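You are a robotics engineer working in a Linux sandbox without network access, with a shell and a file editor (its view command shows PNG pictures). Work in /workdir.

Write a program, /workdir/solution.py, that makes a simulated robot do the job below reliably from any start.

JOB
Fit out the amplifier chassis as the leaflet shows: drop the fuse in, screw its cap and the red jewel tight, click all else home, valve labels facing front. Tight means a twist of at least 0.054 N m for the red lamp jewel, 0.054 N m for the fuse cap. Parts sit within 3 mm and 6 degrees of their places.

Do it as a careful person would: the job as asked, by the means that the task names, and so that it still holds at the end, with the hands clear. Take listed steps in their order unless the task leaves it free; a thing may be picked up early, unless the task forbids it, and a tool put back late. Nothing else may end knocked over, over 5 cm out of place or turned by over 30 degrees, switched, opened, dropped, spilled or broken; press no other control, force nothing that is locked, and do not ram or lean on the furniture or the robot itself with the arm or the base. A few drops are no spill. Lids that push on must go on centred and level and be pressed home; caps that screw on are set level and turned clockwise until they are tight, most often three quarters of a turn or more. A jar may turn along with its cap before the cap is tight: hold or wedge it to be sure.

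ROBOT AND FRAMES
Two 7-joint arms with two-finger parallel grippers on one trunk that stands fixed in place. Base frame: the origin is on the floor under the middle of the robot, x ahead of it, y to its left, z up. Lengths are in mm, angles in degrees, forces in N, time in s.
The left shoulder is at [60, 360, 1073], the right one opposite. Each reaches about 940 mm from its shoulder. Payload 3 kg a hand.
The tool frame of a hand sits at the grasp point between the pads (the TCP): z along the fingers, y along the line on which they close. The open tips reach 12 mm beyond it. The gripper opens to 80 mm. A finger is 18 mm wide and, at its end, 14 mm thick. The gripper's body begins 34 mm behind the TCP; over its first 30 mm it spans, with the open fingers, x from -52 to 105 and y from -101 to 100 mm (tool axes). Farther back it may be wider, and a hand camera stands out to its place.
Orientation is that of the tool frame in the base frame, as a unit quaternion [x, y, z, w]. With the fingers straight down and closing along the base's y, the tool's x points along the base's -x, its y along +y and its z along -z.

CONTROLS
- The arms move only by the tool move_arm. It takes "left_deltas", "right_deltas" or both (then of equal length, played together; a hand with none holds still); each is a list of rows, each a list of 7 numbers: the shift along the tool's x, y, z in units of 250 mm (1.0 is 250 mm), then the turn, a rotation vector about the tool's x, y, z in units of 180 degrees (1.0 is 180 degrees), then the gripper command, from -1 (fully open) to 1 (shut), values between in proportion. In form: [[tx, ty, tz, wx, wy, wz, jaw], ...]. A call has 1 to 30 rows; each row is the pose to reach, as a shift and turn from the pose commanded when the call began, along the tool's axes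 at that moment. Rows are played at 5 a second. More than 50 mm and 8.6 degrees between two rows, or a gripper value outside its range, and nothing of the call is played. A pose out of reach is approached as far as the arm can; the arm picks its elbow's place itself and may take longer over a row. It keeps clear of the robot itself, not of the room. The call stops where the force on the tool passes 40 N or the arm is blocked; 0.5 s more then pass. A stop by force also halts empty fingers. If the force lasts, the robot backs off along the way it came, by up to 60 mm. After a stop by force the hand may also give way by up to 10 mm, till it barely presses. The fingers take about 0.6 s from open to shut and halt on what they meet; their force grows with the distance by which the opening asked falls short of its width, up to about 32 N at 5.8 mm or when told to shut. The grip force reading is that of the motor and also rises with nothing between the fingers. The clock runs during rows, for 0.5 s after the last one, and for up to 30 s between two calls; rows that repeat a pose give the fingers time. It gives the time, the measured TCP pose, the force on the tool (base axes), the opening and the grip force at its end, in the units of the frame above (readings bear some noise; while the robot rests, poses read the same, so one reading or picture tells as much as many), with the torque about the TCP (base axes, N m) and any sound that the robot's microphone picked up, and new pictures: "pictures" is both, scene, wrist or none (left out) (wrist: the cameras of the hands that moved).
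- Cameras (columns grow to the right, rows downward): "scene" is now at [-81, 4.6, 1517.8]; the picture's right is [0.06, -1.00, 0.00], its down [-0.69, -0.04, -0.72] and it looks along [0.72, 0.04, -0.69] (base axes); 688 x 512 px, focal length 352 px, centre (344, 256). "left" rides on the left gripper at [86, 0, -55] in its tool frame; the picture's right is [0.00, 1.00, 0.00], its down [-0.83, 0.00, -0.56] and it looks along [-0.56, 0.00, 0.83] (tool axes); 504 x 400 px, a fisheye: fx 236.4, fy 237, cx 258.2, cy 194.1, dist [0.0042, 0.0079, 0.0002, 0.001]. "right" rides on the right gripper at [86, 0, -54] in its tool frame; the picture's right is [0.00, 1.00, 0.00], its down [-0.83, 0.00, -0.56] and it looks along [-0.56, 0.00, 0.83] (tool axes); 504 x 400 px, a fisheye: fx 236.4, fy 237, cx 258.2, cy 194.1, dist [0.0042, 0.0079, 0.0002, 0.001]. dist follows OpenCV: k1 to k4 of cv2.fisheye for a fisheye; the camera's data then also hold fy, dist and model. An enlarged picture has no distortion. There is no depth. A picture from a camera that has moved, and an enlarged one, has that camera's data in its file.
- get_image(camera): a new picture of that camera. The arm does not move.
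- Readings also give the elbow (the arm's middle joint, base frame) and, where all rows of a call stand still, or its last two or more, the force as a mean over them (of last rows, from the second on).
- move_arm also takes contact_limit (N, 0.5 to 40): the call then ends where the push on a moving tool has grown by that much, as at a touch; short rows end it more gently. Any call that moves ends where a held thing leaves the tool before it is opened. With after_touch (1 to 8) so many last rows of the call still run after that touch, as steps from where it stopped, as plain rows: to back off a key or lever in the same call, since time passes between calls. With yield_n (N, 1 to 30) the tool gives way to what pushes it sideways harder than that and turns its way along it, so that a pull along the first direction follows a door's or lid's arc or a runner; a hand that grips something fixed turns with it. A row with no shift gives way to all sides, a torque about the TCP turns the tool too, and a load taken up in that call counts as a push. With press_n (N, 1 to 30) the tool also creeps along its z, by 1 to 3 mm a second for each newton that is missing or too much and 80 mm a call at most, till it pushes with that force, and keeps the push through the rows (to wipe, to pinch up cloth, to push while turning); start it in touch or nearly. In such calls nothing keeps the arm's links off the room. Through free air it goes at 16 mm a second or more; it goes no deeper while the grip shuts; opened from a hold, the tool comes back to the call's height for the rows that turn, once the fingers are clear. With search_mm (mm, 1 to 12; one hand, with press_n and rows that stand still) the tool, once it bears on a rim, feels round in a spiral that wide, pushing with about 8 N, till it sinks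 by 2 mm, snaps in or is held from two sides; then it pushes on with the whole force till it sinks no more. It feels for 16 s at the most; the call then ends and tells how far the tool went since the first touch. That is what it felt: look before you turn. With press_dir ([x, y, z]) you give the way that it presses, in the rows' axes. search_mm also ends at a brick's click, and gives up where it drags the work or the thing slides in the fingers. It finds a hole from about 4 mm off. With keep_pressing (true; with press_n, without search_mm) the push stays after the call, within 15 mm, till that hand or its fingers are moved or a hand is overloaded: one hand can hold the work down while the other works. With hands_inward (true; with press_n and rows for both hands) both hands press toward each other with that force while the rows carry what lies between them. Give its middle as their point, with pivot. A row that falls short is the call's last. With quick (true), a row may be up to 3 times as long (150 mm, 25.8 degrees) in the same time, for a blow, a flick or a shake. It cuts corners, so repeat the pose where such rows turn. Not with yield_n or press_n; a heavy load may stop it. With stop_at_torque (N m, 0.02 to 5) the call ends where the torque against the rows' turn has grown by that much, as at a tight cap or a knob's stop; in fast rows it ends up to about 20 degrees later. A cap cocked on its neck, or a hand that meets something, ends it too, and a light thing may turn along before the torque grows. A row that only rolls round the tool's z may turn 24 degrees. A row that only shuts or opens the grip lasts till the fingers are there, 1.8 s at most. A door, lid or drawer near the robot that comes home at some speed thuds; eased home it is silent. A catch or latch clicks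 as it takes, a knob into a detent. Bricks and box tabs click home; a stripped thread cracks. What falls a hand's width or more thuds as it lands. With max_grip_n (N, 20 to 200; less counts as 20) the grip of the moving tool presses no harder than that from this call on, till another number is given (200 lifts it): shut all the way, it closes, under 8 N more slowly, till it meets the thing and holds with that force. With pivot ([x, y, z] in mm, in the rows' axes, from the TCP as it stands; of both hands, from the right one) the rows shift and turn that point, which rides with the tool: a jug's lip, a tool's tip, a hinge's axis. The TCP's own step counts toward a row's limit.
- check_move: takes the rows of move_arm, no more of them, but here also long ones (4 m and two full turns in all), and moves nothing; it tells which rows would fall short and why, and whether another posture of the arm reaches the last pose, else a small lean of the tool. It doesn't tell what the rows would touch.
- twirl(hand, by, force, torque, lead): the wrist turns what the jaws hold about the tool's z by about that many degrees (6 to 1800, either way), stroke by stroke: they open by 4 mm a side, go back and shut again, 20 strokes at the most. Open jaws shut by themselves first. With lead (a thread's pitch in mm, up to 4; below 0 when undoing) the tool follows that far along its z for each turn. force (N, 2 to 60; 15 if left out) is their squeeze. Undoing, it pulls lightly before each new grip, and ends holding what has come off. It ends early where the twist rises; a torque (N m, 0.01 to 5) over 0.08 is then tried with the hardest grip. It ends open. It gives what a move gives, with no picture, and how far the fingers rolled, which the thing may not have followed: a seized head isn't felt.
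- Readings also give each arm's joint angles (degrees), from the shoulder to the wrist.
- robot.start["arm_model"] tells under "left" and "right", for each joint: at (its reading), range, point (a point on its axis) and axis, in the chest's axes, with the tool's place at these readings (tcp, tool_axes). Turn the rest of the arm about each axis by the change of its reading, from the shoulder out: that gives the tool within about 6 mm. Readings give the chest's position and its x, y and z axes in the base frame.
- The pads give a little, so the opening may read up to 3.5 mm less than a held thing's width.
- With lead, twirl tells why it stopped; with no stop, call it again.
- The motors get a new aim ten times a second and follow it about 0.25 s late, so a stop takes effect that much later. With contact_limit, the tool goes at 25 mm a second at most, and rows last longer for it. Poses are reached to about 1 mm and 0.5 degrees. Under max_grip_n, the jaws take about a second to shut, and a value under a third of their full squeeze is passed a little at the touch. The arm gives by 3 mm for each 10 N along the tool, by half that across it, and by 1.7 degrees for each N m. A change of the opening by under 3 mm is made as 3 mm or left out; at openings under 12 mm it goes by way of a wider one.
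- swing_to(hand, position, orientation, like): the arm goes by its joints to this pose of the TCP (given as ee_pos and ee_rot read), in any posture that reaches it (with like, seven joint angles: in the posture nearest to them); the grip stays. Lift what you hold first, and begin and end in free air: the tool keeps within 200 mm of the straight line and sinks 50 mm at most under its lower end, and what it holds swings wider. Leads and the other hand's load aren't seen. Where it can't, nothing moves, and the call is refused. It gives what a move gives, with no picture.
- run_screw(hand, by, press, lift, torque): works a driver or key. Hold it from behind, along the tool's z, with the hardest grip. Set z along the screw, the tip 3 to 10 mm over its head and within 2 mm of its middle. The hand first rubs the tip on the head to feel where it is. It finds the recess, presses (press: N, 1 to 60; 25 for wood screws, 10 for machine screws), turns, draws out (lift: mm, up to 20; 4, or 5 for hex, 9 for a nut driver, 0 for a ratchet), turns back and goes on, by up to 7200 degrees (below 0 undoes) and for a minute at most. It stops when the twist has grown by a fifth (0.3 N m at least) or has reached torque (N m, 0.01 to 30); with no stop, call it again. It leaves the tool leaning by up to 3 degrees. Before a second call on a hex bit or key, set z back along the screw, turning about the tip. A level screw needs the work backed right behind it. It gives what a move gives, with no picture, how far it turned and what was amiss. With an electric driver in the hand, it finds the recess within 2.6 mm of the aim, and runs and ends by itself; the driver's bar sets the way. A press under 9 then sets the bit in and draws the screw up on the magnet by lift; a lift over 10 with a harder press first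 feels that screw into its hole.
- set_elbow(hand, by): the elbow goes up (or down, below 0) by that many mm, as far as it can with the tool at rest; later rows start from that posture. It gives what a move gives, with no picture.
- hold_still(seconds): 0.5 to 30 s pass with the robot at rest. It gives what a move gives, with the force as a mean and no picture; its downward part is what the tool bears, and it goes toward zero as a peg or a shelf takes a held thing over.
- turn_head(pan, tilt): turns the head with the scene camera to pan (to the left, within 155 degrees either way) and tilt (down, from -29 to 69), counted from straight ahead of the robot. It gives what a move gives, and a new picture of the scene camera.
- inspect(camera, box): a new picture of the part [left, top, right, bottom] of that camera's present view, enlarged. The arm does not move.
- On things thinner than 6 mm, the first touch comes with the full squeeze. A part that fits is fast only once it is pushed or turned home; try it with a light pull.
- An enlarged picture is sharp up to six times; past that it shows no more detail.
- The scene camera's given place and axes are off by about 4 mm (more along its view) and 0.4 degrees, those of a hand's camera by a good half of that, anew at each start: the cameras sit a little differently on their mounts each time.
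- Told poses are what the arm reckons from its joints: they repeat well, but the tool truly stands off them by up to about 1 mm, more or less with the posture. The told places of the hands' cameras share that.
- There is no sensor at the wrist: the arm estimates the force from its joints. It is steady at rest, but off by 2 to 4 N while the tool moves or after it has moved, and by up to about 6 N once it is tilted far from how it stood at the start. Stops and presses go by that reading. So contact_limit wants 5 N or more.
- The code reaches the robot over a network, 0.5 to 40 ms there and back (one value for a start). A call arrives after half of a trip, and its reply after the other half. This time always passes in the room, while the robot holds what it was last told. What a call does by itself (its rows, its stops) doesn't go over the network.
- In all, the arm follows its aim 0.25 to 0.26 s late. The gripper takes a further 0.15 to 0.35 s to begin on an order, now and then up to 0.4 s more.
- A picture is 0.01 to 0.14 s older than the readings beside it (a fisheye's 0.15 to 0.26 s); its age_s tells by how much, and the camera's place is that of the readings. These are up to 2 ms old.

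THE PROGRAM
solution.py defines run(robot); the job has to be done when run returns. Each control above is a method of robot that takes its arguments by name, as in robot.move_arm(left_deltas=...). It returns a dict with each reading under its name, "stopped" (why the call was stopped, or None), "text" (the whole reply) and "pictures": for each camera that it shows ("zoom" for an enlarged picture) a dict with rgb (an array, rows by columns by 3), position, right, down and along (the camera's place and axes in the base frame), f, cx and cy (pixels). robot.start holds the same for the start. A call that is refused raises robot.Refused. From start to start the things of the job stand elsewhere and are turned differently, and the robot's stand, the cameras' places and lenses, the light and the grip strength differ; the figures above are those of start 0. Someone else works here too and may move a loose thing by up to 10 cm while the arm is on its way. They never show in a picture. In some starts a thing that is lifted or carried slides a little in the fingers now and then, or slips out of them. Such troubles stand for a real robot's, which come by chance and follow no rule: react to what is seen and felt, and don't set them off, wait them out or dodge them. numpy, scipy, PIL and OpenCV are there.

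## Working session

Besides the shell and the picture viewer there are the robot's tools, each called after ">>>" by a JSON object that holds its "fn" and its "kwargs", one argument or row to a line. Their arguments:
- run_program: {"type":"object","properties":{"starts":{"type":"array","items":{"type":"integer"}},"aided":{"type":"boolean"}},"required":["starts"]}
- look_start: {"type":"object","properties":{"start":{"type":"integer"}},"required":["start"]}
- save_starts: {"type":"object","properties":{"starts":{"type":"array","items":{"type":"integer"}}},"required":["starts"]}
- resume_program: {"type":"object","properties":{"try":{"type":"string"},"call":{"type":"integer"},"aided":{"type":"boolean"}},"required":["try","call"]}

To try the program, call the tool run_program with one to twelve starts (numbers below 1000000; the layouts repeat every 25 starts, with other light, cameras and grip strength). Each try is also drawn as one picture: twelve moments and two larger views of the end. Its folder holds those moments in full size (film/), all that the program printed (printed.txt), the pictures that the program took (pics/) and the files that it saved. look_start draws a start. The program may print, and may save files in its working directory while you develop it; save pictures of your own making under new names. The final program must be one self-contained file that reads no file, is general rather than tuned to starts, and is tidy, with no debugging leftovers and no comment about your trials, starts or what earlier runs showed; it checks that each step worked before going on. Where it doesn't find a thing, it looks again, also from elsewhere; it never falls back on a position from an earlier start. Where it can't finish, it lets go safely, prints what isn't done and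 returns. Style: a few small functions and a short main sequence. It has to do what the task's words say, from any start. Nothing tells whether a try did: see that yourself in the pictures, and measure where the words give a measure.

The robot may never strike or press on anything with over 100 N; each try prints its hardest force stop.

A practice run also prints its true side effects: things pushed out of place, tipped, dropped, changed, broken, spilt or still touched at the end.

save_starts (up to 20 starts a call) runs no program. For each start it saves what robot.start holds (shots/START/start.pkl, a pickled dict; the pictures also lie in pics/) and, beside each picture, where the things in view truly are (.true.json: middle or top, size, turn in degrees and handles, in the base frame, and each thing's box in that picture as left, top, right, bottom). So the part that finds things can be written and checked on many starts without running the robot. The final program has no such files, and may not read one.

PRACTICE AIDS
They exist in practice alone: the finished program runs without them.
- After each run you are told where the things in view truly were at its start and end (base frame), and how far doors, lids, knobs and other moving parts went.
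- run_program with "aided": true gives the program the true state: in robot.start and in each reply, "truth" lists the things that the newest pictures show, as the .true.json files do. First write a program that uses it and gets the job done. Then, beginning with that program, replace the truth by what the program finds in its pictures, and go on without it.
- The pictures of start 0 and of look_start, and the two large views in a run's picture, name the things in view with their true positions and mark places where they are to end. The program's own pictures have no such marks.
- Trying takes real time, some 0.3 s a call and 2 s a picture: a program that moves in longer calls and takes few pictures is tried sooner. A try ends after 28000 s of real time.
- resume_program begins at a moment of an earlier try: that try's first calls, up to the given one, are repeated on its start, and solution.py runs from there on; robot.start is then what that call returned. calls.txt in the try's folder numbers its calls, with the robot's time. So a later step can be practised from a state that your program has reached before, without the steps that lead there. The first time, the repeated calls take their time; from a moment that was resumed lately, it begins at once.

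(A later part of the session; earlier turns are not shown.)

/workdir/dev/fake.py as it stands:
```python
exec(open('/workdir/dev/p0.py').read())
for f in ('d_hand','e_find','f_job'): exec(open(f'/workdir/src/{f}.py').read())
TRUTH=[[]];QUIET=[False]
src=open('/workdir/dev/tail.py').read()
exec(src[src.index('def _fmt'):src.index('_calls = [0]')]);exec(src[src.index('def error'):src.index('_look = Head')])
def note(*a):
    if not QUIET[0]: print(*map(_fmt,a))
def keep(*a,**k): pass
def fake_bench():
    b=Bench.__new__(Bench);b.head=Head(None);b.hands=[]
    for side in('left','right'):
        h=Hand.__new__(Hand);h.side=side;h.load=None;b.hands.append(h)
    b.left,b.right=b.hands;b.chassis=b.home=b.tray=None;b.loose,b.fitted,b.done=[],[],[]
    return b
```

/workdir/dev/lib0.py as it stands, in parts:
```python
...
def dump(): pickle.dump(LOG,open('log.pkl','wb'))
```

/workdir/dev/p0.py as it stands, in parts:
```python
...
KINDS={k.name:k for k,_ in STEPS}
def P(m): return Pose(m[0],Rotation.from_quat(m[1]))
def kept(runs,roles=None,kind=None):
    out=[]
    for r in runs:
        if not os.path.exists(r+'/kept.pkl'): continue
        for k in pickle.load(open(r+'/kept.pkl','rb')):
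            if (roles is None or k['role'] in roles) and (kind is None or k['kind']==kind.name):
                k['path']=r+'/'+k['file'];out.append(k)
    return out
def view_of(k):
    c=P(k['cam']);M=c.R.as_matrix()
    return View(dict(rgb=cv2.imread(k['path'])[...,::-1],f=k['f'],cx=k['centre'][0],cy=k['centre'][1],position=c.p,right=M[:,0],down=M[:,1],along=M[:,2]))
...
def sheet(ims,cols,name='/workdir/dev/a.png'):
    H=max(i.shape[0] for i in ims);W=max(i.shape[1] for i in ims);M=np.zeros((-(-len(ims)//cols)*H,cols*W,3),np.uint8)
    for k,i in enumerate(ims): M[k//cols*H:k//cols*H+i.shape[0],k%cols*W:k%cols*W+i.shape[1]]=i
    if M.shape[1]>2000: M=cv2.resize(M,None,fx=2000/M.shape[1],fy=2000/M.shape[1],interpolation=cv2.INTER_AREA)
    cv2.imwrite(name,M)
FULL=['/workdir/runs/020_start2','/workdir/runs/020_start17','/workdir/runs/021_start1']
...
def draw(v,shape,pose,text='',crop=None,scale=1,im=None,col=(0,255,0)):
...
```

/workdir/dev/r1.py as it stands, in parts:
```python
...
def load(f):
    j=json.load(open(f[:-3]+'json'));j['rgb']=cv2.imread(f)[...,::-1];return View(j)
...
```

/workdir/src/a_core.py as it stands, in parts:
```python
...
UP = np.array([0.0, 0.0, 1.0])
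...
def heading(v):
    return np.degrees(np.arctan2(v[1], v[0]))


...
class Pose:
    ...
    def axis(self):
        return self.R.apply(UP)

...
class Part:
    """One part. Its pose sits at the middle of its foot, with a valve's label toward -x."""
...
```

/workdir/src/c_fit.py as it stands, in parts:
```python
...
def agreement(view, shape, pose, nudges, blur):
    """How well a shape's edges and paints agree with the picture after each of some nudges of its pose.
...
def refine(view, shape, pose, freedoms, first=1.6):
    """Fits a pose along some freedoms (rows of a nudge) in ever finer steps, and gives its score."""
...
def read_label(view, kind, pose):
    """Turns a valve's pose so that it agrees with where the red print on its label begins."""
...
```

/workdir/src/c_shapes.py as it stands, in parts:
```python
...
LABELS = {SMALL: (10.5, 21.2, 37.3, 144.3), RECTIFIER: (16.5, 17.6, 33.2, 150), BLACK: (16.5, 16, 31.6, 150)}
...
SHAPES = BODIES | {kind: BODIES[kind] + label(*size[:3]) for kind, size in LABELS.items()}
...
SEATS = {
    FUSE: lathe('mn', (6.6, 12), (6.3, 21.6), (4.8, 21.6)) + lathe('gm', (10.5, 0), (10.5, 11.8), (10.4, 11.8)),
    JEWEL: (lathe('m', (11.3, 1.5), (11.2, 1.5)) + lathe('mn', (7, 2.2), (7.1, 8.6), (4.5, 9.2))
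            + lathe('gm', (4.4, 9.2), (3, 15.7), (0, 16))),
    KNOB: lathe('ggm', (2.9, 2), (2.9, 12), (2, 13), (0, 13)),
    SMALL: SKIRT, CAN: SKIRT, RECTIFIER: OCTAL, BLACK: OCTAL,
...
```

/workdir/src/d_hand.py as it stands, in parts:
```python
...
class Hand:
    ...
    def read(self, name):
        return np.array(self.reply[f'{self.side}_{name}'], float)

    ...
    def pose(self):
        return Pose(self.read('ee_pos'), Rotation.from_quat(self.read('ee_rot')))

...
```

```bash
cd /workdir; grep -n -B22 -A22 'has left its seat' runs/039_start31/notes.txt | cut -c1-220; echo; grep -B3 -A40 'raising' runs/039_start6/notes.txt | cut -c1-220 | head -70
```

```text
105-#353 seat 0.40 [-0.2 -0.6 0]
106-#358 touch small valve [0.5 -0.4 5.8] [-0.9 1.8 0.7]
107-#359    > move_arm heard: snap
108-#359 in small valve True [0.8 -0.2 -0.5] [-12 3.3 30.3] [21]
109-#362 proud small valve 0.44 [-0 0.2 0.6] (err [-0.8 0.5 0.8] 1 -0.33)
110-#362 plan small valve 0.00 left 0 0 0
111-#367 located small valve 0.60 [-2.8 0 0] 0.75 (err [-0.4 0.1 0.2] 0 -0.20)
112-#373 grip small valve left [21] [-0.9 0.9 0.1]
113-#378 held  0.38 0.44 [0.2 0.8 -0] (err [-0.5 1 0.6] 0 -1.81)
114-#379 seat 0.41 [0.2 -0.4 0]
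115-#382 touch small valve [0.8 0 6] [-1.2 1.3 3.7]
116-#383    > move_arm heard: snap
117-#383 in small valve True [0.8 -0.3 -0.4] [-12.2 2.1 28.4] [21]
118-#386 proud small valve 0.36 [0 0 0.8] (err [-1.2 0.5 1] 1 -1.33)
119-#386 plan small valve 9.60 left 0 -48 -48
120-#393 located small valve 0.44 [-2.8 0 0] 2.75 (err [0.5 0.5 0.2] 0 1.80)
121-#397 grip small valve left [20.7] [0.7 0.3 -0.4]
122-#405 held SLID 0.37 0.41 [2.8 -2.3 0] (err [2.4 -1.9 -1.4] 0 3.67)
123-#406 seat 0.31 [0.6 0.2 0]
124-#409 touch small valve [0.3 -0.2 6] [-1.5 -0.3 0.1]
125-#410 in small valve False [3 -0.8 5.3] [-4.5 -1.2 27.7] [20.7]
126-#413 proud small valve 0.04 [-0.4 -0.4 16] None
127:#413 TROUBLE the small valve has left its seat [715.9 392.9 886.9] [450.2 -400.2 1080.3]
128-#423 scene chassis 0.56 [745.4 212.6 795.5] -3.60 [743.5 215.7 795.5]
129-#424 tray 0.50 [689.1 -113 752] -0.20
130-#432    found screening can 1.90 [696.4 -177 746] 0.00 False (err [-1.6 2 0] 0 0.00)
131-#432    found screening can 1.88 [697 -50.2 746] 0.00 False (err [-1 0.8 0] 0 0.00)
132-#432    found rectifier valve 1.69 [732 501.9 748] -2.27 False (err [1 -0.1 0.5] 0 -2.27)
133-#432    found blue smoothing capacitor 1.67 [762.9 -153.1 746] 0.00 False (err [-2.1 1.9 0.8] 0 0.00)
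134-#432    found black based valve 1.67 [733.6 626.5 748] -1.82 False (err [2.6 0.5 0.2] 0 -1.82)
135-#432    found black based valve 1.60 [732.8 564.1 748] -2.42 False (err [1.8 0.1 0.2] 0 -2.42)
136-#432    found small valve 1.58 [765.6 -7.5 748] -15.24 False None
137-#432    found blue smoothing capacitor 1.57 [763.7 -73.9 746] 0.00 False (err [-1.3 1.1 0.8] 0 0.00)
138-#432    found screening can 1.49 [885.8 -147.5 754.5] 71.57 True (err [-14.3 1.1 -0.5] 90 -0.00)
139-#432 survey 9 ()
140-#432 plan small valve inf left 0 -80 -80
141-#432 TROUBLE the small valve is out of reach [449.6 599.7 1079.8] [449.7 -400 1080.5]
142-#436 scene chassis 0.56 [745.4 212.6 795.5] -3.60 [743.5 215.7 795.5]
143-#437 tray 0.50 [689.1 -113 752] -0.20
144-#445    found screening can 1.90 [697 -50.2 746] 0.00 False (err [-1 0.8 0] 0 0.00)
145-#445    found screening can 1.88 [696.4 -177 746] 0.00 False (err [-1.6 2 0] 0 0.00)
146-#445    found rectifier valve 1.69 [732 501.9 748] -2.27 False (err [1 -0.1 0.5] 0 -2.27)
147-#445    found blue smoothing capacitor 1.68 [762.9 -153.1 746] 0.00 False (err [-2.1 1.9 0.8] 0 0.00)
148-#445    found black based valve 1.67 [733.6 626.5 748] -1.82 False (err [2.6 0.5 0.2] 0 -1.82)
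149-#445    found small valve 1.64 [760.2 -7.5 748] -15.24 False None

#473 in screening can True [1.8 -0.3 -0.1] [-4 1 1.1] [28.4]
#476 proud screening can 0.47 [0 0 1] (err [0.2 -0.6 1] 0 -0.00)
#484 located screening can 0.45 [18.6 -56.7 0] 98.13 (err [1.1 1.3 -0.5] 90 -0.00)
#484 raising 11.00 7.26 [900.1 -118.6 761.2][8.2 138 180] [639.9 -74.7 769.5][-60 180 0]
#492 grip screening can right [59.6] [2.4 -0.2 -2.6]
#512 located screening can 0.32 [-48.4 -30.6 0] 105.00 (err [2.2 1.2 -0.5] 90 -0.00)
#512 TROUBLE the screening can is not where it was [450.5 600.4 1079.9] [609.4 -92.4 889.8]
#522 scene chassis 0.56 [729.2 218.8 795.5] -0.20 [727.5 219.9 795.5]
#523 tray 0.53 [689.7 -115.1 752] -0.40
#531    found blue smoothing capacitor 1.89 [764.1 -155.7 746] 0.00 False (err [-0.9 -0.7 0.8] 0 0.00)
#531    found blue smoothing capacitor 1.89 [764.5 -75.9 746] 0.00 False (err [-0.5 -0.9 0.8] 0 0.00)
#531    found black based valve 1.79 [734.4 623.9 748] -1.21 False (err [3.4 -2.1 0.2] 0 -1.21)
#531    found rectifier valve 1.74 [732.8 500.2 748] -1.82 False (err [1.8 -1.8 0.5] 0 -1.82)
#531    found black based valve 1.65 [733.8 562 748] -2.42 False (err [2.8 -2 0.2] 0 -2.42)
#531    found screening can 2.13 [667.6 -59.7 760.5] -151.93 True (err [1 0.7 -0.5] 90 -0.00)
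#531 survey 6 ()
#536 located screening can 0.35 [0.6 -1.1 0] -2.43 (err [1 0.5 -0.5] 90 -0.00)
#536 raising 15 15 [628.1 -83.4 763.5][29.4 158 -0] [619.9 -77.6 792][90 112 -180]
#545 grip screening can right [28.1] [2.2 -1.6 -1.8]
#550 held  0.53 0.56 [-0.4 -0 -0.6] (err [0.1 -0.1 -1.3] 1 0.00)
#556 plan screening can 3.20 left 0 -32 0
#565 located screening can 0.40 [-1 0.4 0] 0.00 (err [-0.1 -0.2 0] 0 0.00)
#570 grip screening can left [28.8] [0.6 0.3 -2.8]
#577 held  0.50 0.51 [1 0.6 -0] (err [0.7 -0.9 -0] 0 0.00)
#578 seat 0.36 [-1 0.2 0]
#583 touch screening can [0.4 0.2 1] [0.8 0.2 1.7]
#584    > move_arm heard: snap
#584 in screening can True [1.3 -0.1 -0.4] [-8 -0.4 29] [28.7]
#587 proud screening can 0.47 [0 0.2 0.2] (err [0.2 0 0.2] 0 0.00)
#587 plan blue smoothing capacitor 53.88 right 24 48 0
#597 located blue smoothing capacitor 0.66 [0.8 1.2 0] 0.00 (err [0.3 0.3 0.8] 0 0.00)
#603 grip blue smoothing capacitor right [34.9] [2.3 1.3 -3.7]
#611 held  0.59 0.60 [0.8 -0 -0] (err [1.4 0.4 0.7] 0 -0.00)
#612 seat 0.38 [-0.8 0.6 0]
#617 touch blue smoothing capacitor [1.2 -0.2 6.8] [7.3 1.5 -6.1]
#618    > move_arm heard: snap
#618 in blue smoothing capacitor True [1.7 0 -0.8] [-6 -10.5 29.3] [34.9]
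#621 proud blue smoothing capacitor 0.43 [-0 -0.2 -0.2] (err [-0.6 0 0] 0 0.00)
#621 plan blue smoothing capacitor 16.00 right 8 0 0
#627 located blue smoothing capacitor 0.68 [1 0.5 0] 0.00 (err [0.1 -0.3 0.8] 0 0.00)
#633 grip blue smoothing capacitor right [35] [0.6 0.6 -2.8]
#641 held  0.50 0.59 [1.2 0.6 -0] (err [0 0.1 0.1] 0 -0.00)
#642 seat 0.34 [-0.4 0.6 0]
#647 touch blue smoothing capacitor [0.4 0.3 8.4] [2.7 -0.4 -2.5]
#648    > move_arm heard: snap
#648 in blue smoothing capacitor True [0.6 -0.2 -0.3] [-12.1 -9 29.9] [35]
#651 proud blue smoothing capacitor 0.48 [0 0 0] (err [-0.2 0.2 0.2] 0 -0.00)
#651 plan rectifier valve 3.32 left 0 0 0
#661 located rectifier valve 0.39 [-1 1.6 0] -1.00 (err [0.8 -0.2 0.5] 0 -2.82)
#667 grip rectifier valve left [38.6] [-0.3 1 -1.2]
#674 held  0.32 0.32 [-0.8 -0.4 0] (err [0.4 -0.7 -0.7] 1 -1.09)
#675 seat 0.51 [-0.8 0.6 0]
#678 touch rectifier valve [0.4 0.1 9] [1.1 1.4 -0.1]
#679    > move_arm heard: snap
#679 in rectifier valve True [2 -0.7 -0.5] [-0.6 2.4 28.8] [38.6]
#682 proud rectifier valve 0.25 [0.1 2 0.8] (err [-1.5 0.2 0.3] 2 -1.00)
#682 plan black based valve 9.60 left 0 -48 -48
#689 located black based valve 0.36 [-2.4 2 0] 2.50 (err [0.4 -0 0.2] 0 0.08)
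```

```bash
cd /workdir; export OMP_NUM_THREADS=1; cat > dev/u6.py <<'E'
exec(open('/workdir/dev/fake.py').read())
ims=[]
for k in kept(['runs/039_start31']):
    if k['n'] in (378,405,406,413):
        v=view_of(k);kind=KINDS[k['kind']]
        im=draw(v,SHAPES[kind] if k['role']!='seat' else SEATS[kind],P(k['guess']),str(k['n'])); ims.append(im)
        print(k['n'],[t for t in k['truth'] if t['name']==kind.name and t['centre'][2]>800])
for k in kept(['runs/039_start6']):
    if k['n'] in (512,536):
        v=view_of(k);kind=KINDS[k['kind']]
        im=draw(v,SHAPES[kind],P(k['guess']),str(k['n'])); ims.append(im)
sheet(ims,3)
import pickle
for n,name,kw,r in pickle.load(open('runs/039_start31/log.pkl','rb')):
    if 404<=n<=414: print(n,name,kw,{k:v for k,v in r.items() if k in('time_s','left_ee_pos','left_wrist_force','left_opening','stopped')})
E
python3 dev/u6.py
```

```text
378 [{'name': 'small valve', 'centre': [718.0, 325.0, 873.0], 'size': [21.0, 20.0, 56.0], 'yaw': -89.0, 'tilt': 0, 'foot_top_z': [845.0, 901.0]}, {'name': 'small valve', 'centre': [719.0, 259.0, 824.0], 'size': [21.0, 20.0, 56.0], 'yaw': -89.0, 'tilt': 1, 'foot_top_z': [796.0, 852.0]}]
405 [{'name': 'small valve', 'centre': [717.0, 390.0, 875.0], 'size': [21.0, 20.0, 56.0], 'yaw': -96.0, 'tilt': 0, 'foot_top_z': [847.0, 904.0]}, {'name': 'small valve', 'centre': [719.0, 324.0, 824.0], 'size': [21.0, 20.0, 56.0], 'yaw': -88.0, 'tilt': 1, 'foot_top_z': [796.0, 852.0]}, {'name': 'small valve', 'centre': [719.0, 259.0, 824.0], 'size': [21.0, 20.0, 56.0], 'yaw': -89.0, 'tilt': 1, 'foot_top_z': [796.0, 852.0]}]
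406 [{'name': 'small valve', 'centre': [717.0, 390.0, 875.0], 'size': [21.0, 20.0, 56.0], 'yaw': -96.0, 'tilt': 0, 'foot_top_z': [847.0, 904.0]}, {'name': 'small valve', 'centre': [719.0, 324.0, 824.0], 'size': [21.0, 20.0, 56.0], 'yaw': -88.0, 'tilt': 1, 'foot_top_z': [796.0, 852.0]}, {'name': 'small valve', 'centre': [719.0, 259.0, 824.0], 'size': [21.0, 20.0, 56.0], 'yaw': -89.0, 'tilt': 1, 'foot_top_z': [796.0, 852.0]}]
413 [{'name': 'small valve', 'centre': [740.0, 318.0, 824.0], 'size': [21.0, 20.0, 56.0], 'yaw': -91.0, 'tilt': 0, 'foot_top_z': [796.0, 852.0]}, {'name': 'small valve', 'centre': [736.0, 253.0, 824.0], 'size': [21.0, 20.0, 56.0], 'yaw': -93.0, 'tilt': 0, 'foot_top_z': [796.0, 852.0]}]
404 move_arm {} {'stopped': None, 'time_s': 740.8, 'left_ee_pos': [716.9, 389.9, 883.8], 'left_wrist_force': [-0.9, -1.0, 1.1], 'left_opening': 20.7}
405 inspect {'camera': 'left', 'box': [142, 156, 369, 383]} {'stopped': None}
406 inspect {'camera': 'left', 'box': [189, 121, 323, 255]} {'stopped': None}
407 move_arm {'contact_limit': 10} {'stopped': None, 'time_s': 742.7, 'left_ee_pos': [715.0, 391.5, 856.0], 'left_wrist_force': [-0.9, -0.9, 1.1], 'left_opening': 20.7}
408 move_arm {} {'stopped': None, 'time_s': 743.8, 'left_ee_pos': [714.8, 391.7, 854.7], 'left_wrist_force': [-0.9, -1.1, 1.4], 'left_opening': 20.7}
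409 move_arm {'contact_limit': 6} {'stopped': "stopped in row 7 (left hand): the force on the tool changed by as much as was asked; the commanded pose now lies on the row's line, as far along as the tool got", 'time_s': 745.9, 'left_ee_pos': [715.1, 391.6, 840.5], 'left_wrist_force': [-1.5, -0.3, 0.1], 'left_opening': 20.7}
410 move_arm {'press_n': 30, 'press_dir': [np.float64(-0.0007500337515188183), np.float64(-0.0018540834337545191), np.float64(0.999997999909996)]} {'stopped': None, 'time_s': 748.4, 'left_ee_pos': [717.8, 391.0, 839.8], 'left_wrist_force': [-4.5, -1.2, 27.7], 'left_opening': 20.7}
411 move_arm {} {'stopped': None, 'time_s': 750.8, 'left_ee_pos': [718.2, 390.9, 839.4], 'left_wrist_force': [-0.7, 1.5, 0.6], 'left_opening': 33.5}
412 move_arm {} {'stopped': None, 'time_s': 752.5, 'left_ee_pos': [715.9, 392.9, 886.9], 'left_wrist_force': [-1.1, 1.7, 0.8], 'left_opening': 33.5}
413 inspect {'camera': 'left', 'box': [172, 123, 337, 288]} {'stopped': None}
414 hold_still {'seconds': 1} {'stopped': None, 'time_s': 754.1, 'left_ee_pos': [715.9, 392.8, 886.8], 'left_wrist_force': [-1.1, 1.7, 0.8], 'left_opening': 33.5}
```

View /workdir/dev/a.png

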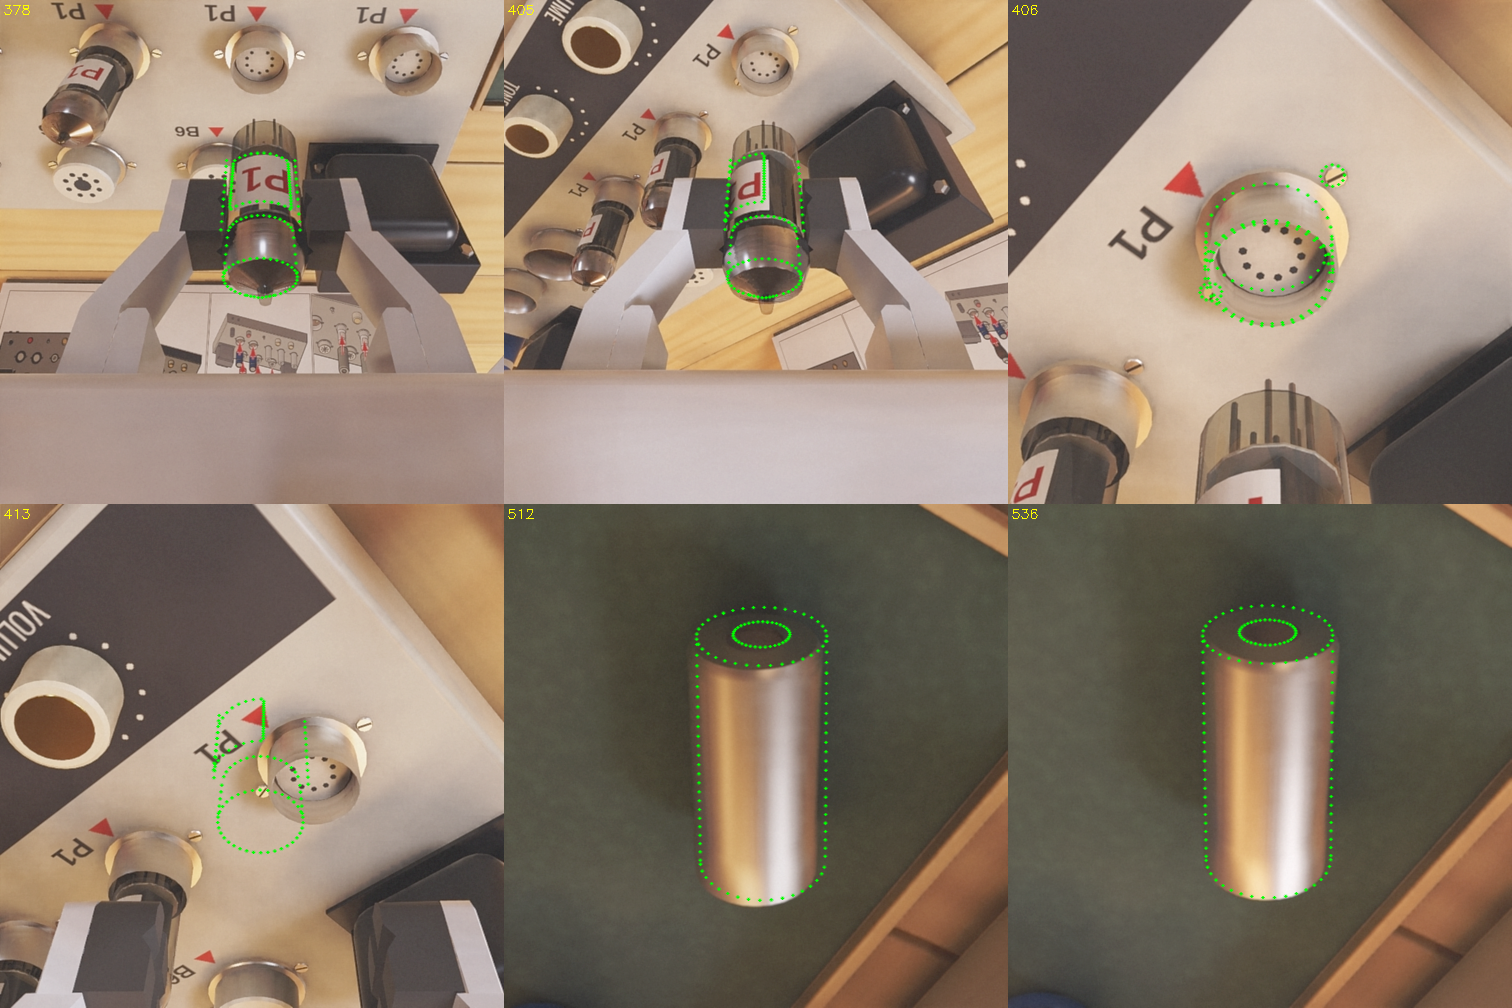

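```bash
cd /workdir; export OMP_NUM_THREADS=1; cat > dev/u7.py <<'E'
exec(open('/workdir/dev/fake.py').read())
runs=sorted(glob.glob('runs/0[23]*_start*'))
n=0
for run in runs:
    ks=kept([run],['held'])
    if ks: print(run,len(ks))
    for k in ks:
        kind=KINDS[k['kind']];g=Part(kind,P(k['guess']));tool=P(k['tool'])
        c=[t for t in k['truth'] if t['name']==kind.name]
        if not c: continue
        t=min(c,key=lambda t:np.linalg.norm(t['centre']-g.middle)); d=t['centre']-g.middle
        across=tool.R.apply([0,1,0]); ax=np.array([np.cross(across,UP),across,UP]); d=ax@d
        dy=(t['yaw']+90-g.pose.yaw)*kind.valve; n+=1
        if np.linalg.norm(d)>1.9 or t['tilt']>1 or abs(dy)>3: print('   ',k['n'],kind.name,k['side'],d,'tilt',t['tilt'],'dyaw',round(dy,1),'lean',round(np.degrees(np.arccos(-tool.axis[2]))))
print(n)
E
python3 dev/u7.py
```

```text
runs/020_start17 21
    726 rectifier valve left [-0.2 -0.8 -6. ] tilt 0 dyaw -0.9 lean 0
runs/020_start2 20
runs/021_start1 18
    658 blue smoothing capacitor right [ -0.7   0.2 -13.8] tilt 0 dyaw -0.0 lean 24
runs/022_start0 18
runs/022_start16 20
runs/022_start18 16
    654 rectifier valve left [ 0.1  0.8 -4.6] tilt 1 dyaw 7.8 lean 0
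    682 black based valve left [ 0.1 -0.2 -0.5] tilt 0 dyaw -4.1 lean 0
runs/022_start3 17
    131 cartridge fuse right [-1.8  0.6 -0.4] tilt 0 dyaw -0.0 lean 0
    408 small valve left [ 0.5 -0.1 -0.2] tilt 0 dyaw -3.1 lean 0
runs/022_start5 19
    742 rectifier valve left [0.5 0.1 0.4] tilt 0 dyaw 3.0 lean 0
runs/022_start9 17
    644 black based valve left [ 0.7 -0.9 -0. ] tilt 1 dyaw 5.0 lean 0
runs/037_start1 17
runs/037_start10 16
    385 small valve left [-1.3 -0.2  0.1] tilt 0 dyaw -4.4 lean 0
runs/037_start11 17
    486 screening can right [-0.2  1.9  0.7] tilt 0 dyaw -0.0 lean 0
    598 rectifier valve left [ 0.2  0.3 -0.5] tilt 2 dyaw 1.5 lean 8
runs/037_start13 17
    138 cartridge fuse right [-1.8  1.3 -0.5] tilt 0 dyaw -0.0 lean 0
runs/037_start2 18
runs/037_start4 17
    652 rectifier valve left [-0.8 -0.8 -1.8] tilt 2 dyaw 5.0 lean 0
runs/037_start7 16
runs/037_start8 16
runs/039_start0 18
runs/039_start12 15
    423 small valve left [-0.2  0.1  0.5] tilt 0 dyaw -3.9 lean 0
runs/039_start24 19
    286 red lamp jewel right [-0.8  1.9 -0. ] tilt 0 dyaw -0.0 lean 0
runs/039_start31 15
    405 small valve left [0.5 0.  1.5] tilt 0 dyaw -6.7 lean 0
runs/039_start37 15
runs/039_start6 17
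    408 small valve left [-0.5  0.6  0.2] tilt 0 dyaw -4.1 lean 0
    468 screening can left [-0.6  2.3 -0.2] tilt 1 dyaw -0.0 lean 16
399
```

```bash
cd /workdir; grep -h -B3 -A3 ' in .* False' runs/02[0-2]*/notes.txt runs/037*/notes.txt runs/039*/notes.txt | grep -A3 -B3 'in \(small\|ampl\|scree\|blue\|rect\|black\).* False' | cut -c1-200; echo; grep -h 'THUMB' runs/0[23]*/notes.txt | cut -c1-200; echo; grep -h ' touch ' runs/037*/notes.txt runs/039*/notes.txt | sed 's/#[0-9]* touch //; s/\] \[.*//; s/ \[/ /' | awk '{n=NF; k=$1" "$2; z[k]=z[k]" "$n} END{for(k in z) print k":"z[k]}'
```

```text
#405 held SLID 0.37 0.41 [2.8 -2.3 0] (err [2.4 -1.9 -1.4] 0 3.67)
#406 seat 0.31 [0.6 0.2 0]
#409 touch small valve [0.3 -0.2 6] [-1.5 -0.3 0.1]
#410 in small valve False [3 -0.8 5.3] [-4.5 -1.2 27.7] [20.7]
#413 proud small valve 0.04 [-0.4 -0.4 16] None
#413 TROUBLE the small valve has left its seat [715.9 392.9 886.9] [450.2 -400.2 1080.3]
#423 scene chassis 0.56 [745.4 212.6 795.5] -3.60 [743.5 215.7 795.5]


small valve: 5.5 5.8 6 8 6.2 6.2 6.4 5.5 6 5.8 6.1 5.6 5.9 6.2 5.9 5.9 6.2 5.7 6.3 5.8 5.4 5.8 5.7 5.8 6.2 6 6.5 5.7 5.5 5.9 6 6.1 6.4 5.8 6 6 5.5 5.8 6.2 6 5.7 6.3
rectifier valve: 9.2 9.4 7.3 6 9.1 7.9 6.9 8.4 7.5 8.9 9.6 8.2 9.9 9
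red lamp: 3.4 2.8 2.7 2.7 3.3 2.6 2.9 2.2 2.9 2.9 2.4 2.7 2.5 3
black based: 9.8 8.2 10.3 10.2 10.4 6.8 6.9 9.8 7.8 10.7 6.7 10.1 7.1 7.2 6.3 10.1 9.7 7.1 10.4 7.1 7.1 9.8 5.9 9.5 9.6 9.6 9.6 9.8
screening can: 1.4 1.4 1.3 1.4 12.7 1.5 1.2 3.3 1.6 1.4 1.3 1.1 11.2 1.7 2 0.8 0.8 1.8 1.1 1.5 1.3 1.2 0.8 0.8 0.7 0.7 1.3 1.3 1.5 1.4 1.7 1.5 1.1 1 1.3 1.3 1 12.5 1
amplifier knob: 1.7 9.4 1.4 1.3 1.3 1.4 1.4 1.5 1.2 1.4 1.2 1.2 1.7 1.4 1.1 1.2 1 1.3 1.4 1.5 1.3 1.3 1.5 1.2 1.5 1.4 1.3 1.4
fuse cap: 3.5 3.2 3.2 3.5 3.3 3 3.6 3.1 3.7 3.3 3.3 3.1 3.2 3.1
blue smoothing: 6.3 6.8 7.6 6.4 7.4 8.4 7.8 8.1 7.2 7.1 8.2 6.3 7.5 8.7 6 5.9 9.2 8 7.7 7.2 7.8 8.3 6.1 9.1 6 7.9 6.8 8.4
cartridge fuse: 8.1 7.9 7.3 8.5 8.1 8.4 9.1 8.6 7.8 8.1 8.1 7.9 8 8.7
```

```bash
cd /workdir; export OMP_NUM_THREADS=1; cat > dev/u8.py <<'E'
exec(open('/workdir/dev/fake.py').read())
import sys
runs=sorted(glob.glob('runs/037_start*')+glob.glob('runs/039_start*')+glob.glob('runs/022_start*')+FULL)[int(sys.argv[1])::2]
out=[]
for run in runs:
    for k in kept([run],['held']):
        kind=KINDS[k['kind']];pose=P(k['guess']);g=Part(kind,pose);tool=P(k['tool']);view=view_of(k);shape=SHAPES[kind]
        c=[t for t in k['truth'] if t['name']==kind.name]
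        if not c: continue
        t=min(c,key=lambda t:np.linalg.norm(t['centre']-g.middle))
        across=tool.R.apply([0,1,0]); ax=np.array([np.cross(across,UP),across,UP])
        x, y, z = np.c_[[np.cross(across, pose.axis), across, pose.axis], np.zeros((3, 3))]
        slides = np.arange(-24, 25)[:, None] * z
        slid = pose + slides[agreement(view, shape, pose, slides, 1).argmax(), :3]
        fits=[(0,pose),refine(view, shape, pose, [x, y], 0.8),refine(view, shape, pose, [z, y], 0.8),refine(view, shape, slid, [z, y], 0.8)]
        row=[]
        for s,p in fits:
            if kind.valve: p=read_label(view,kind,p)
            row.append([s,*(ax@(Part(kind,p).middle-t['centre'])),(p.yaw-t['yaw']-90)*kind.valve])
        out.append((run,k['n'],kind.name,np.array(row)))
pickle.dump(out,open(f'/tmp/held{sys.argv[1]}.pkl','wb'))
E
python3 dev/u8.py 0 & python3 dev/u8.py 1; wait; python3 - <<'E'
import pickle,numpy as np
np.set_printoptions(precision=2,suppress=True,linewidth=200)
o=pickle.load(open('/tmp/held0.pkl','rb'))+pickle.load(open('/tmp/held1.pkl','rb'))
for kind in sorted({r[2] for r in o}):
    A=np.array([r[3] for r in o if r[2]==kind])
    cur=np.array([a[1] if a[1,0]>=a[3,0] else a[3] for a in A]); zy=np.array([a[2] if a[2,0]>=a[3,0] else a[3] for a in A])
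    print(kind,len(A))
    for n,B in (('none',A[:,0]),('xy',A[:,1]),('cur',cur),('zy',zy)): print('   ',n,'mean',B[:,1:].mean(0),'std',B[:,1:].std(0),'max',abs(B[:,1:]).max(0))
E
```

```text
amplifier knob 53
    none mean [0.27 0.09 0.01 0.  ] std [0.61 0.73 0.34 0.  ] max [1.73 1.73 0.9  0.  ]
    xy mean [0.04 0.13 0.01 0.  ] std [0.63 0.63 0.34 0.  ] max [1.33 1.63 0.9  0.  ]
    cur mean [0.05 0.14 0.02 0.  ] std [0.59 0.63 0.36 0.  ] max [1.33 1.63 0.9  0.  ]
    zy mean [ 0.27  0.14 -0.09  0.  ] std [0.61 0.65 0.48 0.  ] max [1.73 1.63 1.19 0.  ]
black based valve 46
    none mean [-0.49  0.16  0.15  0.51] std [0.42 0.66 0.27 0.45] max [1.42 1.46 0.55 1.53]
    xy mean [-0.53  0.17  0.15  0.52] std [0.4  0.66 0.27 0.45] max [1.42 1.59 0.55 1.78]
    cur mean [-0.56  0.17  0.21  0.52] std [0.4  0.66 0.36 0.4 ] max [1.42 1.59 0.85 1.29]
    zy mean [-0.45  0.16  0.05  0.45] std [0.46 0.66 0.45 0.43] max [1.42 1.61 0.85 1.29]
blue smoothing capacitor 47
    none mean [ 0.29 -0.11  0.56  0.  ] std [0.68 0.65 1.97 0.  ] max [ 1.46  1.58 13.75  0.  ]
    xy mean [0.77 0.01 0.56 0.  ] std [1.04 0.53 1.97 0.  ] max [ 3.49  1.2  13.75  0.  ]
    cur mean [0.52 0.02 0.37 0.  ] std [0.65 0.53 0.4  0.  ] max [1.98 1.2  1.25 0.  ]
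    zy mean [0.29 0.02 0.45 0.  ] std [0.68 0.54 0.43 0.  ] max [1.46 1.2  1.25 0.  ]
cartridge fuse 23
    none mean [ 0.44 -0.06  0.06  0.  ] std [0.62 0.56 0.35 0.  ] max [1.78 1.37 0.6  0.  ]
    xy mean [0.55 0.17 0.06 0.  ] std [0.73 0.61 0.35 0.  ] max [1.98 1.33 0.6  0.  ]
    cur mean [0.47 0.16 0.12 0.  ] std [0.73 0.62 0.38 0.  ] max [1.98 1.33 0.9  0.  ]
    zy mean [0.44 0.18 0.13 0.  ] std [0.62 0.63 0.5  0.  ] max [1.78 1.33 1.1  0.  ]
fuse cap 23
    none mean [0.03 0.15 0.05 0.  ] std [0.49 0.5  0.23 0.  ] max [0.9  1.45 0.6  0.  ]
    xy mean [0.08 0.25 0.05 0.  ] std [0.6  0.44 0.23 0.  ] max [1.5  1.03 0.6  0.  ]
    cur mean [-0.12  0.26  0.2   0.  ] std [0.53 0.44 0.26 0.  ] max [1.13 1.03 0.6  0.  ]
    zy mean [0.03 0.26 0.14 0.  ] std [0.49 0.44 0.29 0.  ] max [0.9  1.03 0.6  0.  ]
rectifier valve 23
    none mean [ 0.18  0.34  0.44 -0.24] std [0.59 0.63 1.61 0.94] max [1.63 1.6  6.   2.24]
    xy mean [ 0.06  0.34  0.44 -0.22] std [0.75 0.68 1.61 1.06] max [2.39 1.76 6.   2.93]
    cur mean [ 0.47  0.27 -0.4  -0.62] std [0.51 0.64 0.51 0.62] max [1.82 1.6  1.3  1.52]
    zy mean [ 0.49  0.28 -0.46 -0.61] std [0.46 0.62 0.67 0.73] max [1.22 1.6  1.5  2.02]
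red lamp jewel 23
    none mean [ 0.27 -0.05 -0.08  0.  ] std [0.43 0.81 0.33 0.  ] max [1.17 1.87 0.65 0.  ]
    xy mean [-0.39  0.09 -0.08  0.  ] std [0.58 0.55 0.33 0.  ] max [1.76 1.91 0.65 0.  ]
    cur mean [ 0.24  0.03 -0.55  0.  ] std [0.37 0.59 0.49 0.  ] max [1.17 1.91 1.25 0.  ]
    zy mean [ 0.27  0.02 -0.57  0.  ] std [0.43 0.58 0.47 0.  ] max [1.17 1.91 1.25 0.  ]
screening can 92
    none mean [0.02 0.11 0.21 0.  ] std [0.62 0.73 0.4  0.  ] max [1.45 2.25 1.1  0.  ]
    xy mean [0.08 0.33 0.21 0.  ] std [0.91 0.6  0.4  0.  ] max [2.11 1.77 1.1  0.  ]
    cur mean [0.2  0.32 0.14 0.  ] std [0.71 0.6  0.42 0.  ] max [2.11 1.77 1.33 0.  ]
    zy mean [0.02 0.33 0.23 0.  ] std [0.62 0.6  0.46 0.  ] max [1.45 1.77 1.33 0.  ]
small valve 69
    none mean [0.47 0.27 0.07 0.22] std [0.59 0.59 0.42 1.22] max [1.86 1.53 1.45 3.59]
    xy mean [0.55 0.27 0.07 0.17] std [0.76 0.59 0.42 1.41] max [3.79 1.62 1.45 3.67]
    cur mean [0.5  0.27 0.1  0.2 ] std [0.65 0.59 0.41 1.4 ] max [3.05 1.62 1.45 3.67]
    zy mean [-0.09  0.27  0.41  0.42] std [0.46 0.58 0.38 1.41] max [0.99 1.54 1.65 4.71]
```

```bash
cd /workdir; export OMP_NUM_THREADS=1; cat > dev/u9.py <<'E'
exec(open('/workdir/dev/fake.py').read())
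import sys
from collections import defaultdict
D=defaultdict(list)
for run in sorted(g for a in sys.argv[1:] for g in glob.glob(f'runs/{a}_start*')):
    for k in kept([run],['done']):
        kind=KINDS[k['kind']];g=Part(kind,P(k['guess']))
        c=[t for t in k['truth'] if t['name']==kind.name]
        if not c or not kind.valve: continue
        t=min(c,key=lambda t:np.linalg.norm(t['centre']-g.middle))
        if np.linalg.norm(t['centre']-g.middle)>10: continue
        q=P(k['tool']).R.as_quat(); tw=2*heading([q[1],-q[0]]); tw=(tw-g.pose.yaw+180)%360-180
        D[kind.name,int(round(tw/16)*16)].append(round(t['yaw']+90-g.pose.yaw,1))
for k in sorted(D): print(k,np.round(np.mean(D[k]),1),np.round(np.std(D[k]),1),np.array(D[k]))
E
python3 dev/u9.py 037 039 022; python3 - <<'E'
import pickle,numpy as np
o=pickle.load(open('/tmp/held0.pkl','rb'))+pickle.load(open('/tmp/held1.pkl','rb'))
for r in o:
    a=r[3]; zy=a[2] if a[2,0]>=a[3,0] else a[3]
    if r[2]=='small valve' and abs(zy[4])>2.2: print(r[0],r[1],zy.round(2))
E
```

```text
('black based valve', -48) -1.1 1.8 [-3.5 -2.5 -4.1 -3.  -3.1  4.8 -1.  -0.5 -0.5 -0.3 -0.4 -0.2 -1.1 -1.7 -1.3 -0.5 -1.2 -0.4 -0.1 -1. ]
('black based valve', 0) -0.3 0.7 [ 0.5 -0.5  0.9 -0.   0.9  0.8  0.  -0.5 -0.5 -0.3 -0.4 -1.2 -0.1 -0.7 -1.3 -0.5 -1.2 -0.4 -1.1  0. ]
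('rectifier valve', 0) 1.1 1.8 [ 0.5  0.5  7.9  2.   2.9 -0.2  1.   0.5  0.5  0.7  1.6 -1.2  0.9  0.3 -0.3  0.5  0.8  0.6  0.9  1. ]
('small valve', -48) -3.2 0.6 [-4.  -2.5 -3. ]
('small valve', -32) -2.3 0.6 [-3.2 -2.3 -1.5 -2.1]
('small valve', -16) -0.2 0.0 [-0.2]
('small valve', 0) -0.1 1.0 [ 0.5 -0.5 -1.5  0.5 -0.5 -0.5 -0.1 -0.1 -0.1  1.  -2.  -0.1  0.9 -0.1 -0.2 -0.2 -1.  -1.   0.5  1.5  0.5  0.5 -0.3 -2.3  0.6  0.6  0.6 -0.2  0.8  0.9 -1.1 -0.1 -0.7  1.3 -2.3 -0.3  1.5  0.5 -0.2
 -1.2  0.3  1.3  0.9  0.9 -2.  -1. ]
('small valve', 16) 2.5 1.5 [ 4.   3.5  2.8  2.3 -0.3]
runs/022_start3 351 [0.32 0.02 0.51 0.55 2.64]
runs/022_start3 379 [ 0.34 -0.43  1.1   0.44  2.5 ]
runs/037_start4 419 [ 0.33 -0.61  0.64  0.55  2.85]
runs/039_start6 356 [0.29 0.18 0.41 0.45 4.71]
runs/022_start5 415 [ 0.32  0.33 -0.48  0.55  2.57]
runs/039_start0 445 [ 0.37  0.34 -0.24  0.85  2.65]
runs/039_start37 391 [ 0.35 -0.77  0.11 -0.15 -2.36]
```

```bash
cd /workdir; export OMP_NUM_THREADS=1; cat > dev/u10.py <<'E'
exec(open('/workdir/dev/fake.py').read())
import sys
runs=sorted(glob.glob('runs/037_start*')+glob.glob('runs/039_start*')+glob.glob('runs/022_start*')+FULL)[int(sys.argv[1])::2]
out=[];L0=dict(LABELS)
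for run in runs:
    for k in kept([run],['held']):
        kind=KINDS[k['kind']]
        if not kind.valve: continue
        pose=P(k['guess']);g=Part(kind,pose);tool=P(k['tool']);view=view_of(k);shape=SHAPES[kind]
        c=[t for t in k['truth'] if t['name']==kind.name]
        t=min(c,key=lambda t:np.linalg.norm(t['centre']-g.middle))
        across=tool.R.apply([0,1,0])
        x, y, z = np.c_[[np.cross(across, pose.axis), across, pose.axis], np.zeros((3, 3))]
        slides = np.arange(-24, 25)[:, None] * z
        slid = pose + slides[agreement(view, shape, pose, slides, 1).argmax(), :3]
        p=max(refine(view, shape, pose, [z, y], 0.8),refine(view, shape, slid, [z, y], 0.8),key=score_of)[1]
        q=tool.R.as_quat(); tw=2*heading([q[1],-q[0]]); tw=(tw-pose.yaw+180)%360-180
        row=[]
        for dr in np.arange(-1.2,1.3,.3):
            LABELS[kind]=(L0[kind][0]+dr,*L0[kind][1:]); row.append(read_label(view,kind,p).yaw-t['yaw']-90)
        LABELS[kind]=L0[kind]
        out.append((run,k['n'],kind.name,tw,np.array(row)))
pickle.dump(out,open(f'/tmp/lab{sys.argv[1]}.pkl','wb'))
E
python3 dev/u10.py 0 & python3 dev/u10.py 1; wait; python3 - <<'E'
import pickle,numpy as np
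np.set_printoptions(precision=2,suppress=True,linewidth=200)
o=pickle.load(open('/tmp/lab0.pkl','rb'))+pickle.load(open('/tmp/lab1.pkl','rb'))
print(np.arange(-1.2,1.3,.3))
for kind in sorted({r[2] for r in o}):
    A=np.array([r[4] for r in o if r[2]==kind]);T=np.array([round(r[3]/16)*16 for r in o if r[2]==kind])
    print(kind,len(A),'\n mean',A.mean(0),'\n std',A.std(0),'\n max',abs(A-A.mean(0)).max(0))
    for t in sorted(set(T)): print('   ',t,(T==t).sum(),A[T==t].mean(0))
E
```

```text
[-1.2 -0.9 -0.6 -0.3  0.   0.3  0.6  0.9  1.2]
black based valve 46 
 mean [-0.48 -0.23  0.03  0.25  0.45  0.69  0.85  1.04  1.14] 
 std [2.42 1.77 1.19 0.66 0.43 0.73 1.25 1.72 2.18] 
 max [4.26 3.27 2.25 1.53 0.98 1.46 2.12 2.57 3.17]
    -48 20 [ 2.22  1.71  1.29  0.82  0.36 -0.01 -0.48 -0.86 -1.25]
    0 26 [-2.56 -1.73 -0.93 -0.19  0.52  1.22  1.87  2.51  2.98]
rectifier valve 23 
 mean [-3.69 -2.86 -2.08 -1.34 -0.61  0.08  0.7   1.33  1.91] 
 std [0.9  0.86 0.81 0.76 0.73 0.68 0.65 0.63 0.59] 
 max [2.43 2.1  2.07 1.83 1.6  1.65 1.29 1.15 1.08]
    0 23 [-3.69 -2.86 -2.08 -1.34 -0.61  0.08  0.7   1.33  1.91]
small valve 69 
 mean [-4.53 -3.36 -2.05 -0.82  0.42  1.6   2.67  3.67  4.6 ] 
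 std [3.36 2.89 2.29 1.79 1.41 1.27 1.35 1.58 1.89] 
 max [7.91 6.92 4.79 4.28 4.29 4.36 4.29 4.54 4.49]
    -48 4 [3.06 2.69 2.37 1.94 1.62 1.44 1.   0.75 0.5 ]
    -32 5 [1.05 1.2  1.35 1.4  1.6  1.7  1.85 1.9  2.  ]
    -16 1 [-3.34 -2.34 -1.34 -0.59  0.16  0.91  1.66  2.16  2.91]
    0 54 [-6.03 -4.21 -2.56 -1.03  0.35  1.68  2.89  4.03  5.08]
    16 5 [-0.22 -3.77 -3.67 -3.02 -0.97  0.93  2.68  4.23  5.63]
```

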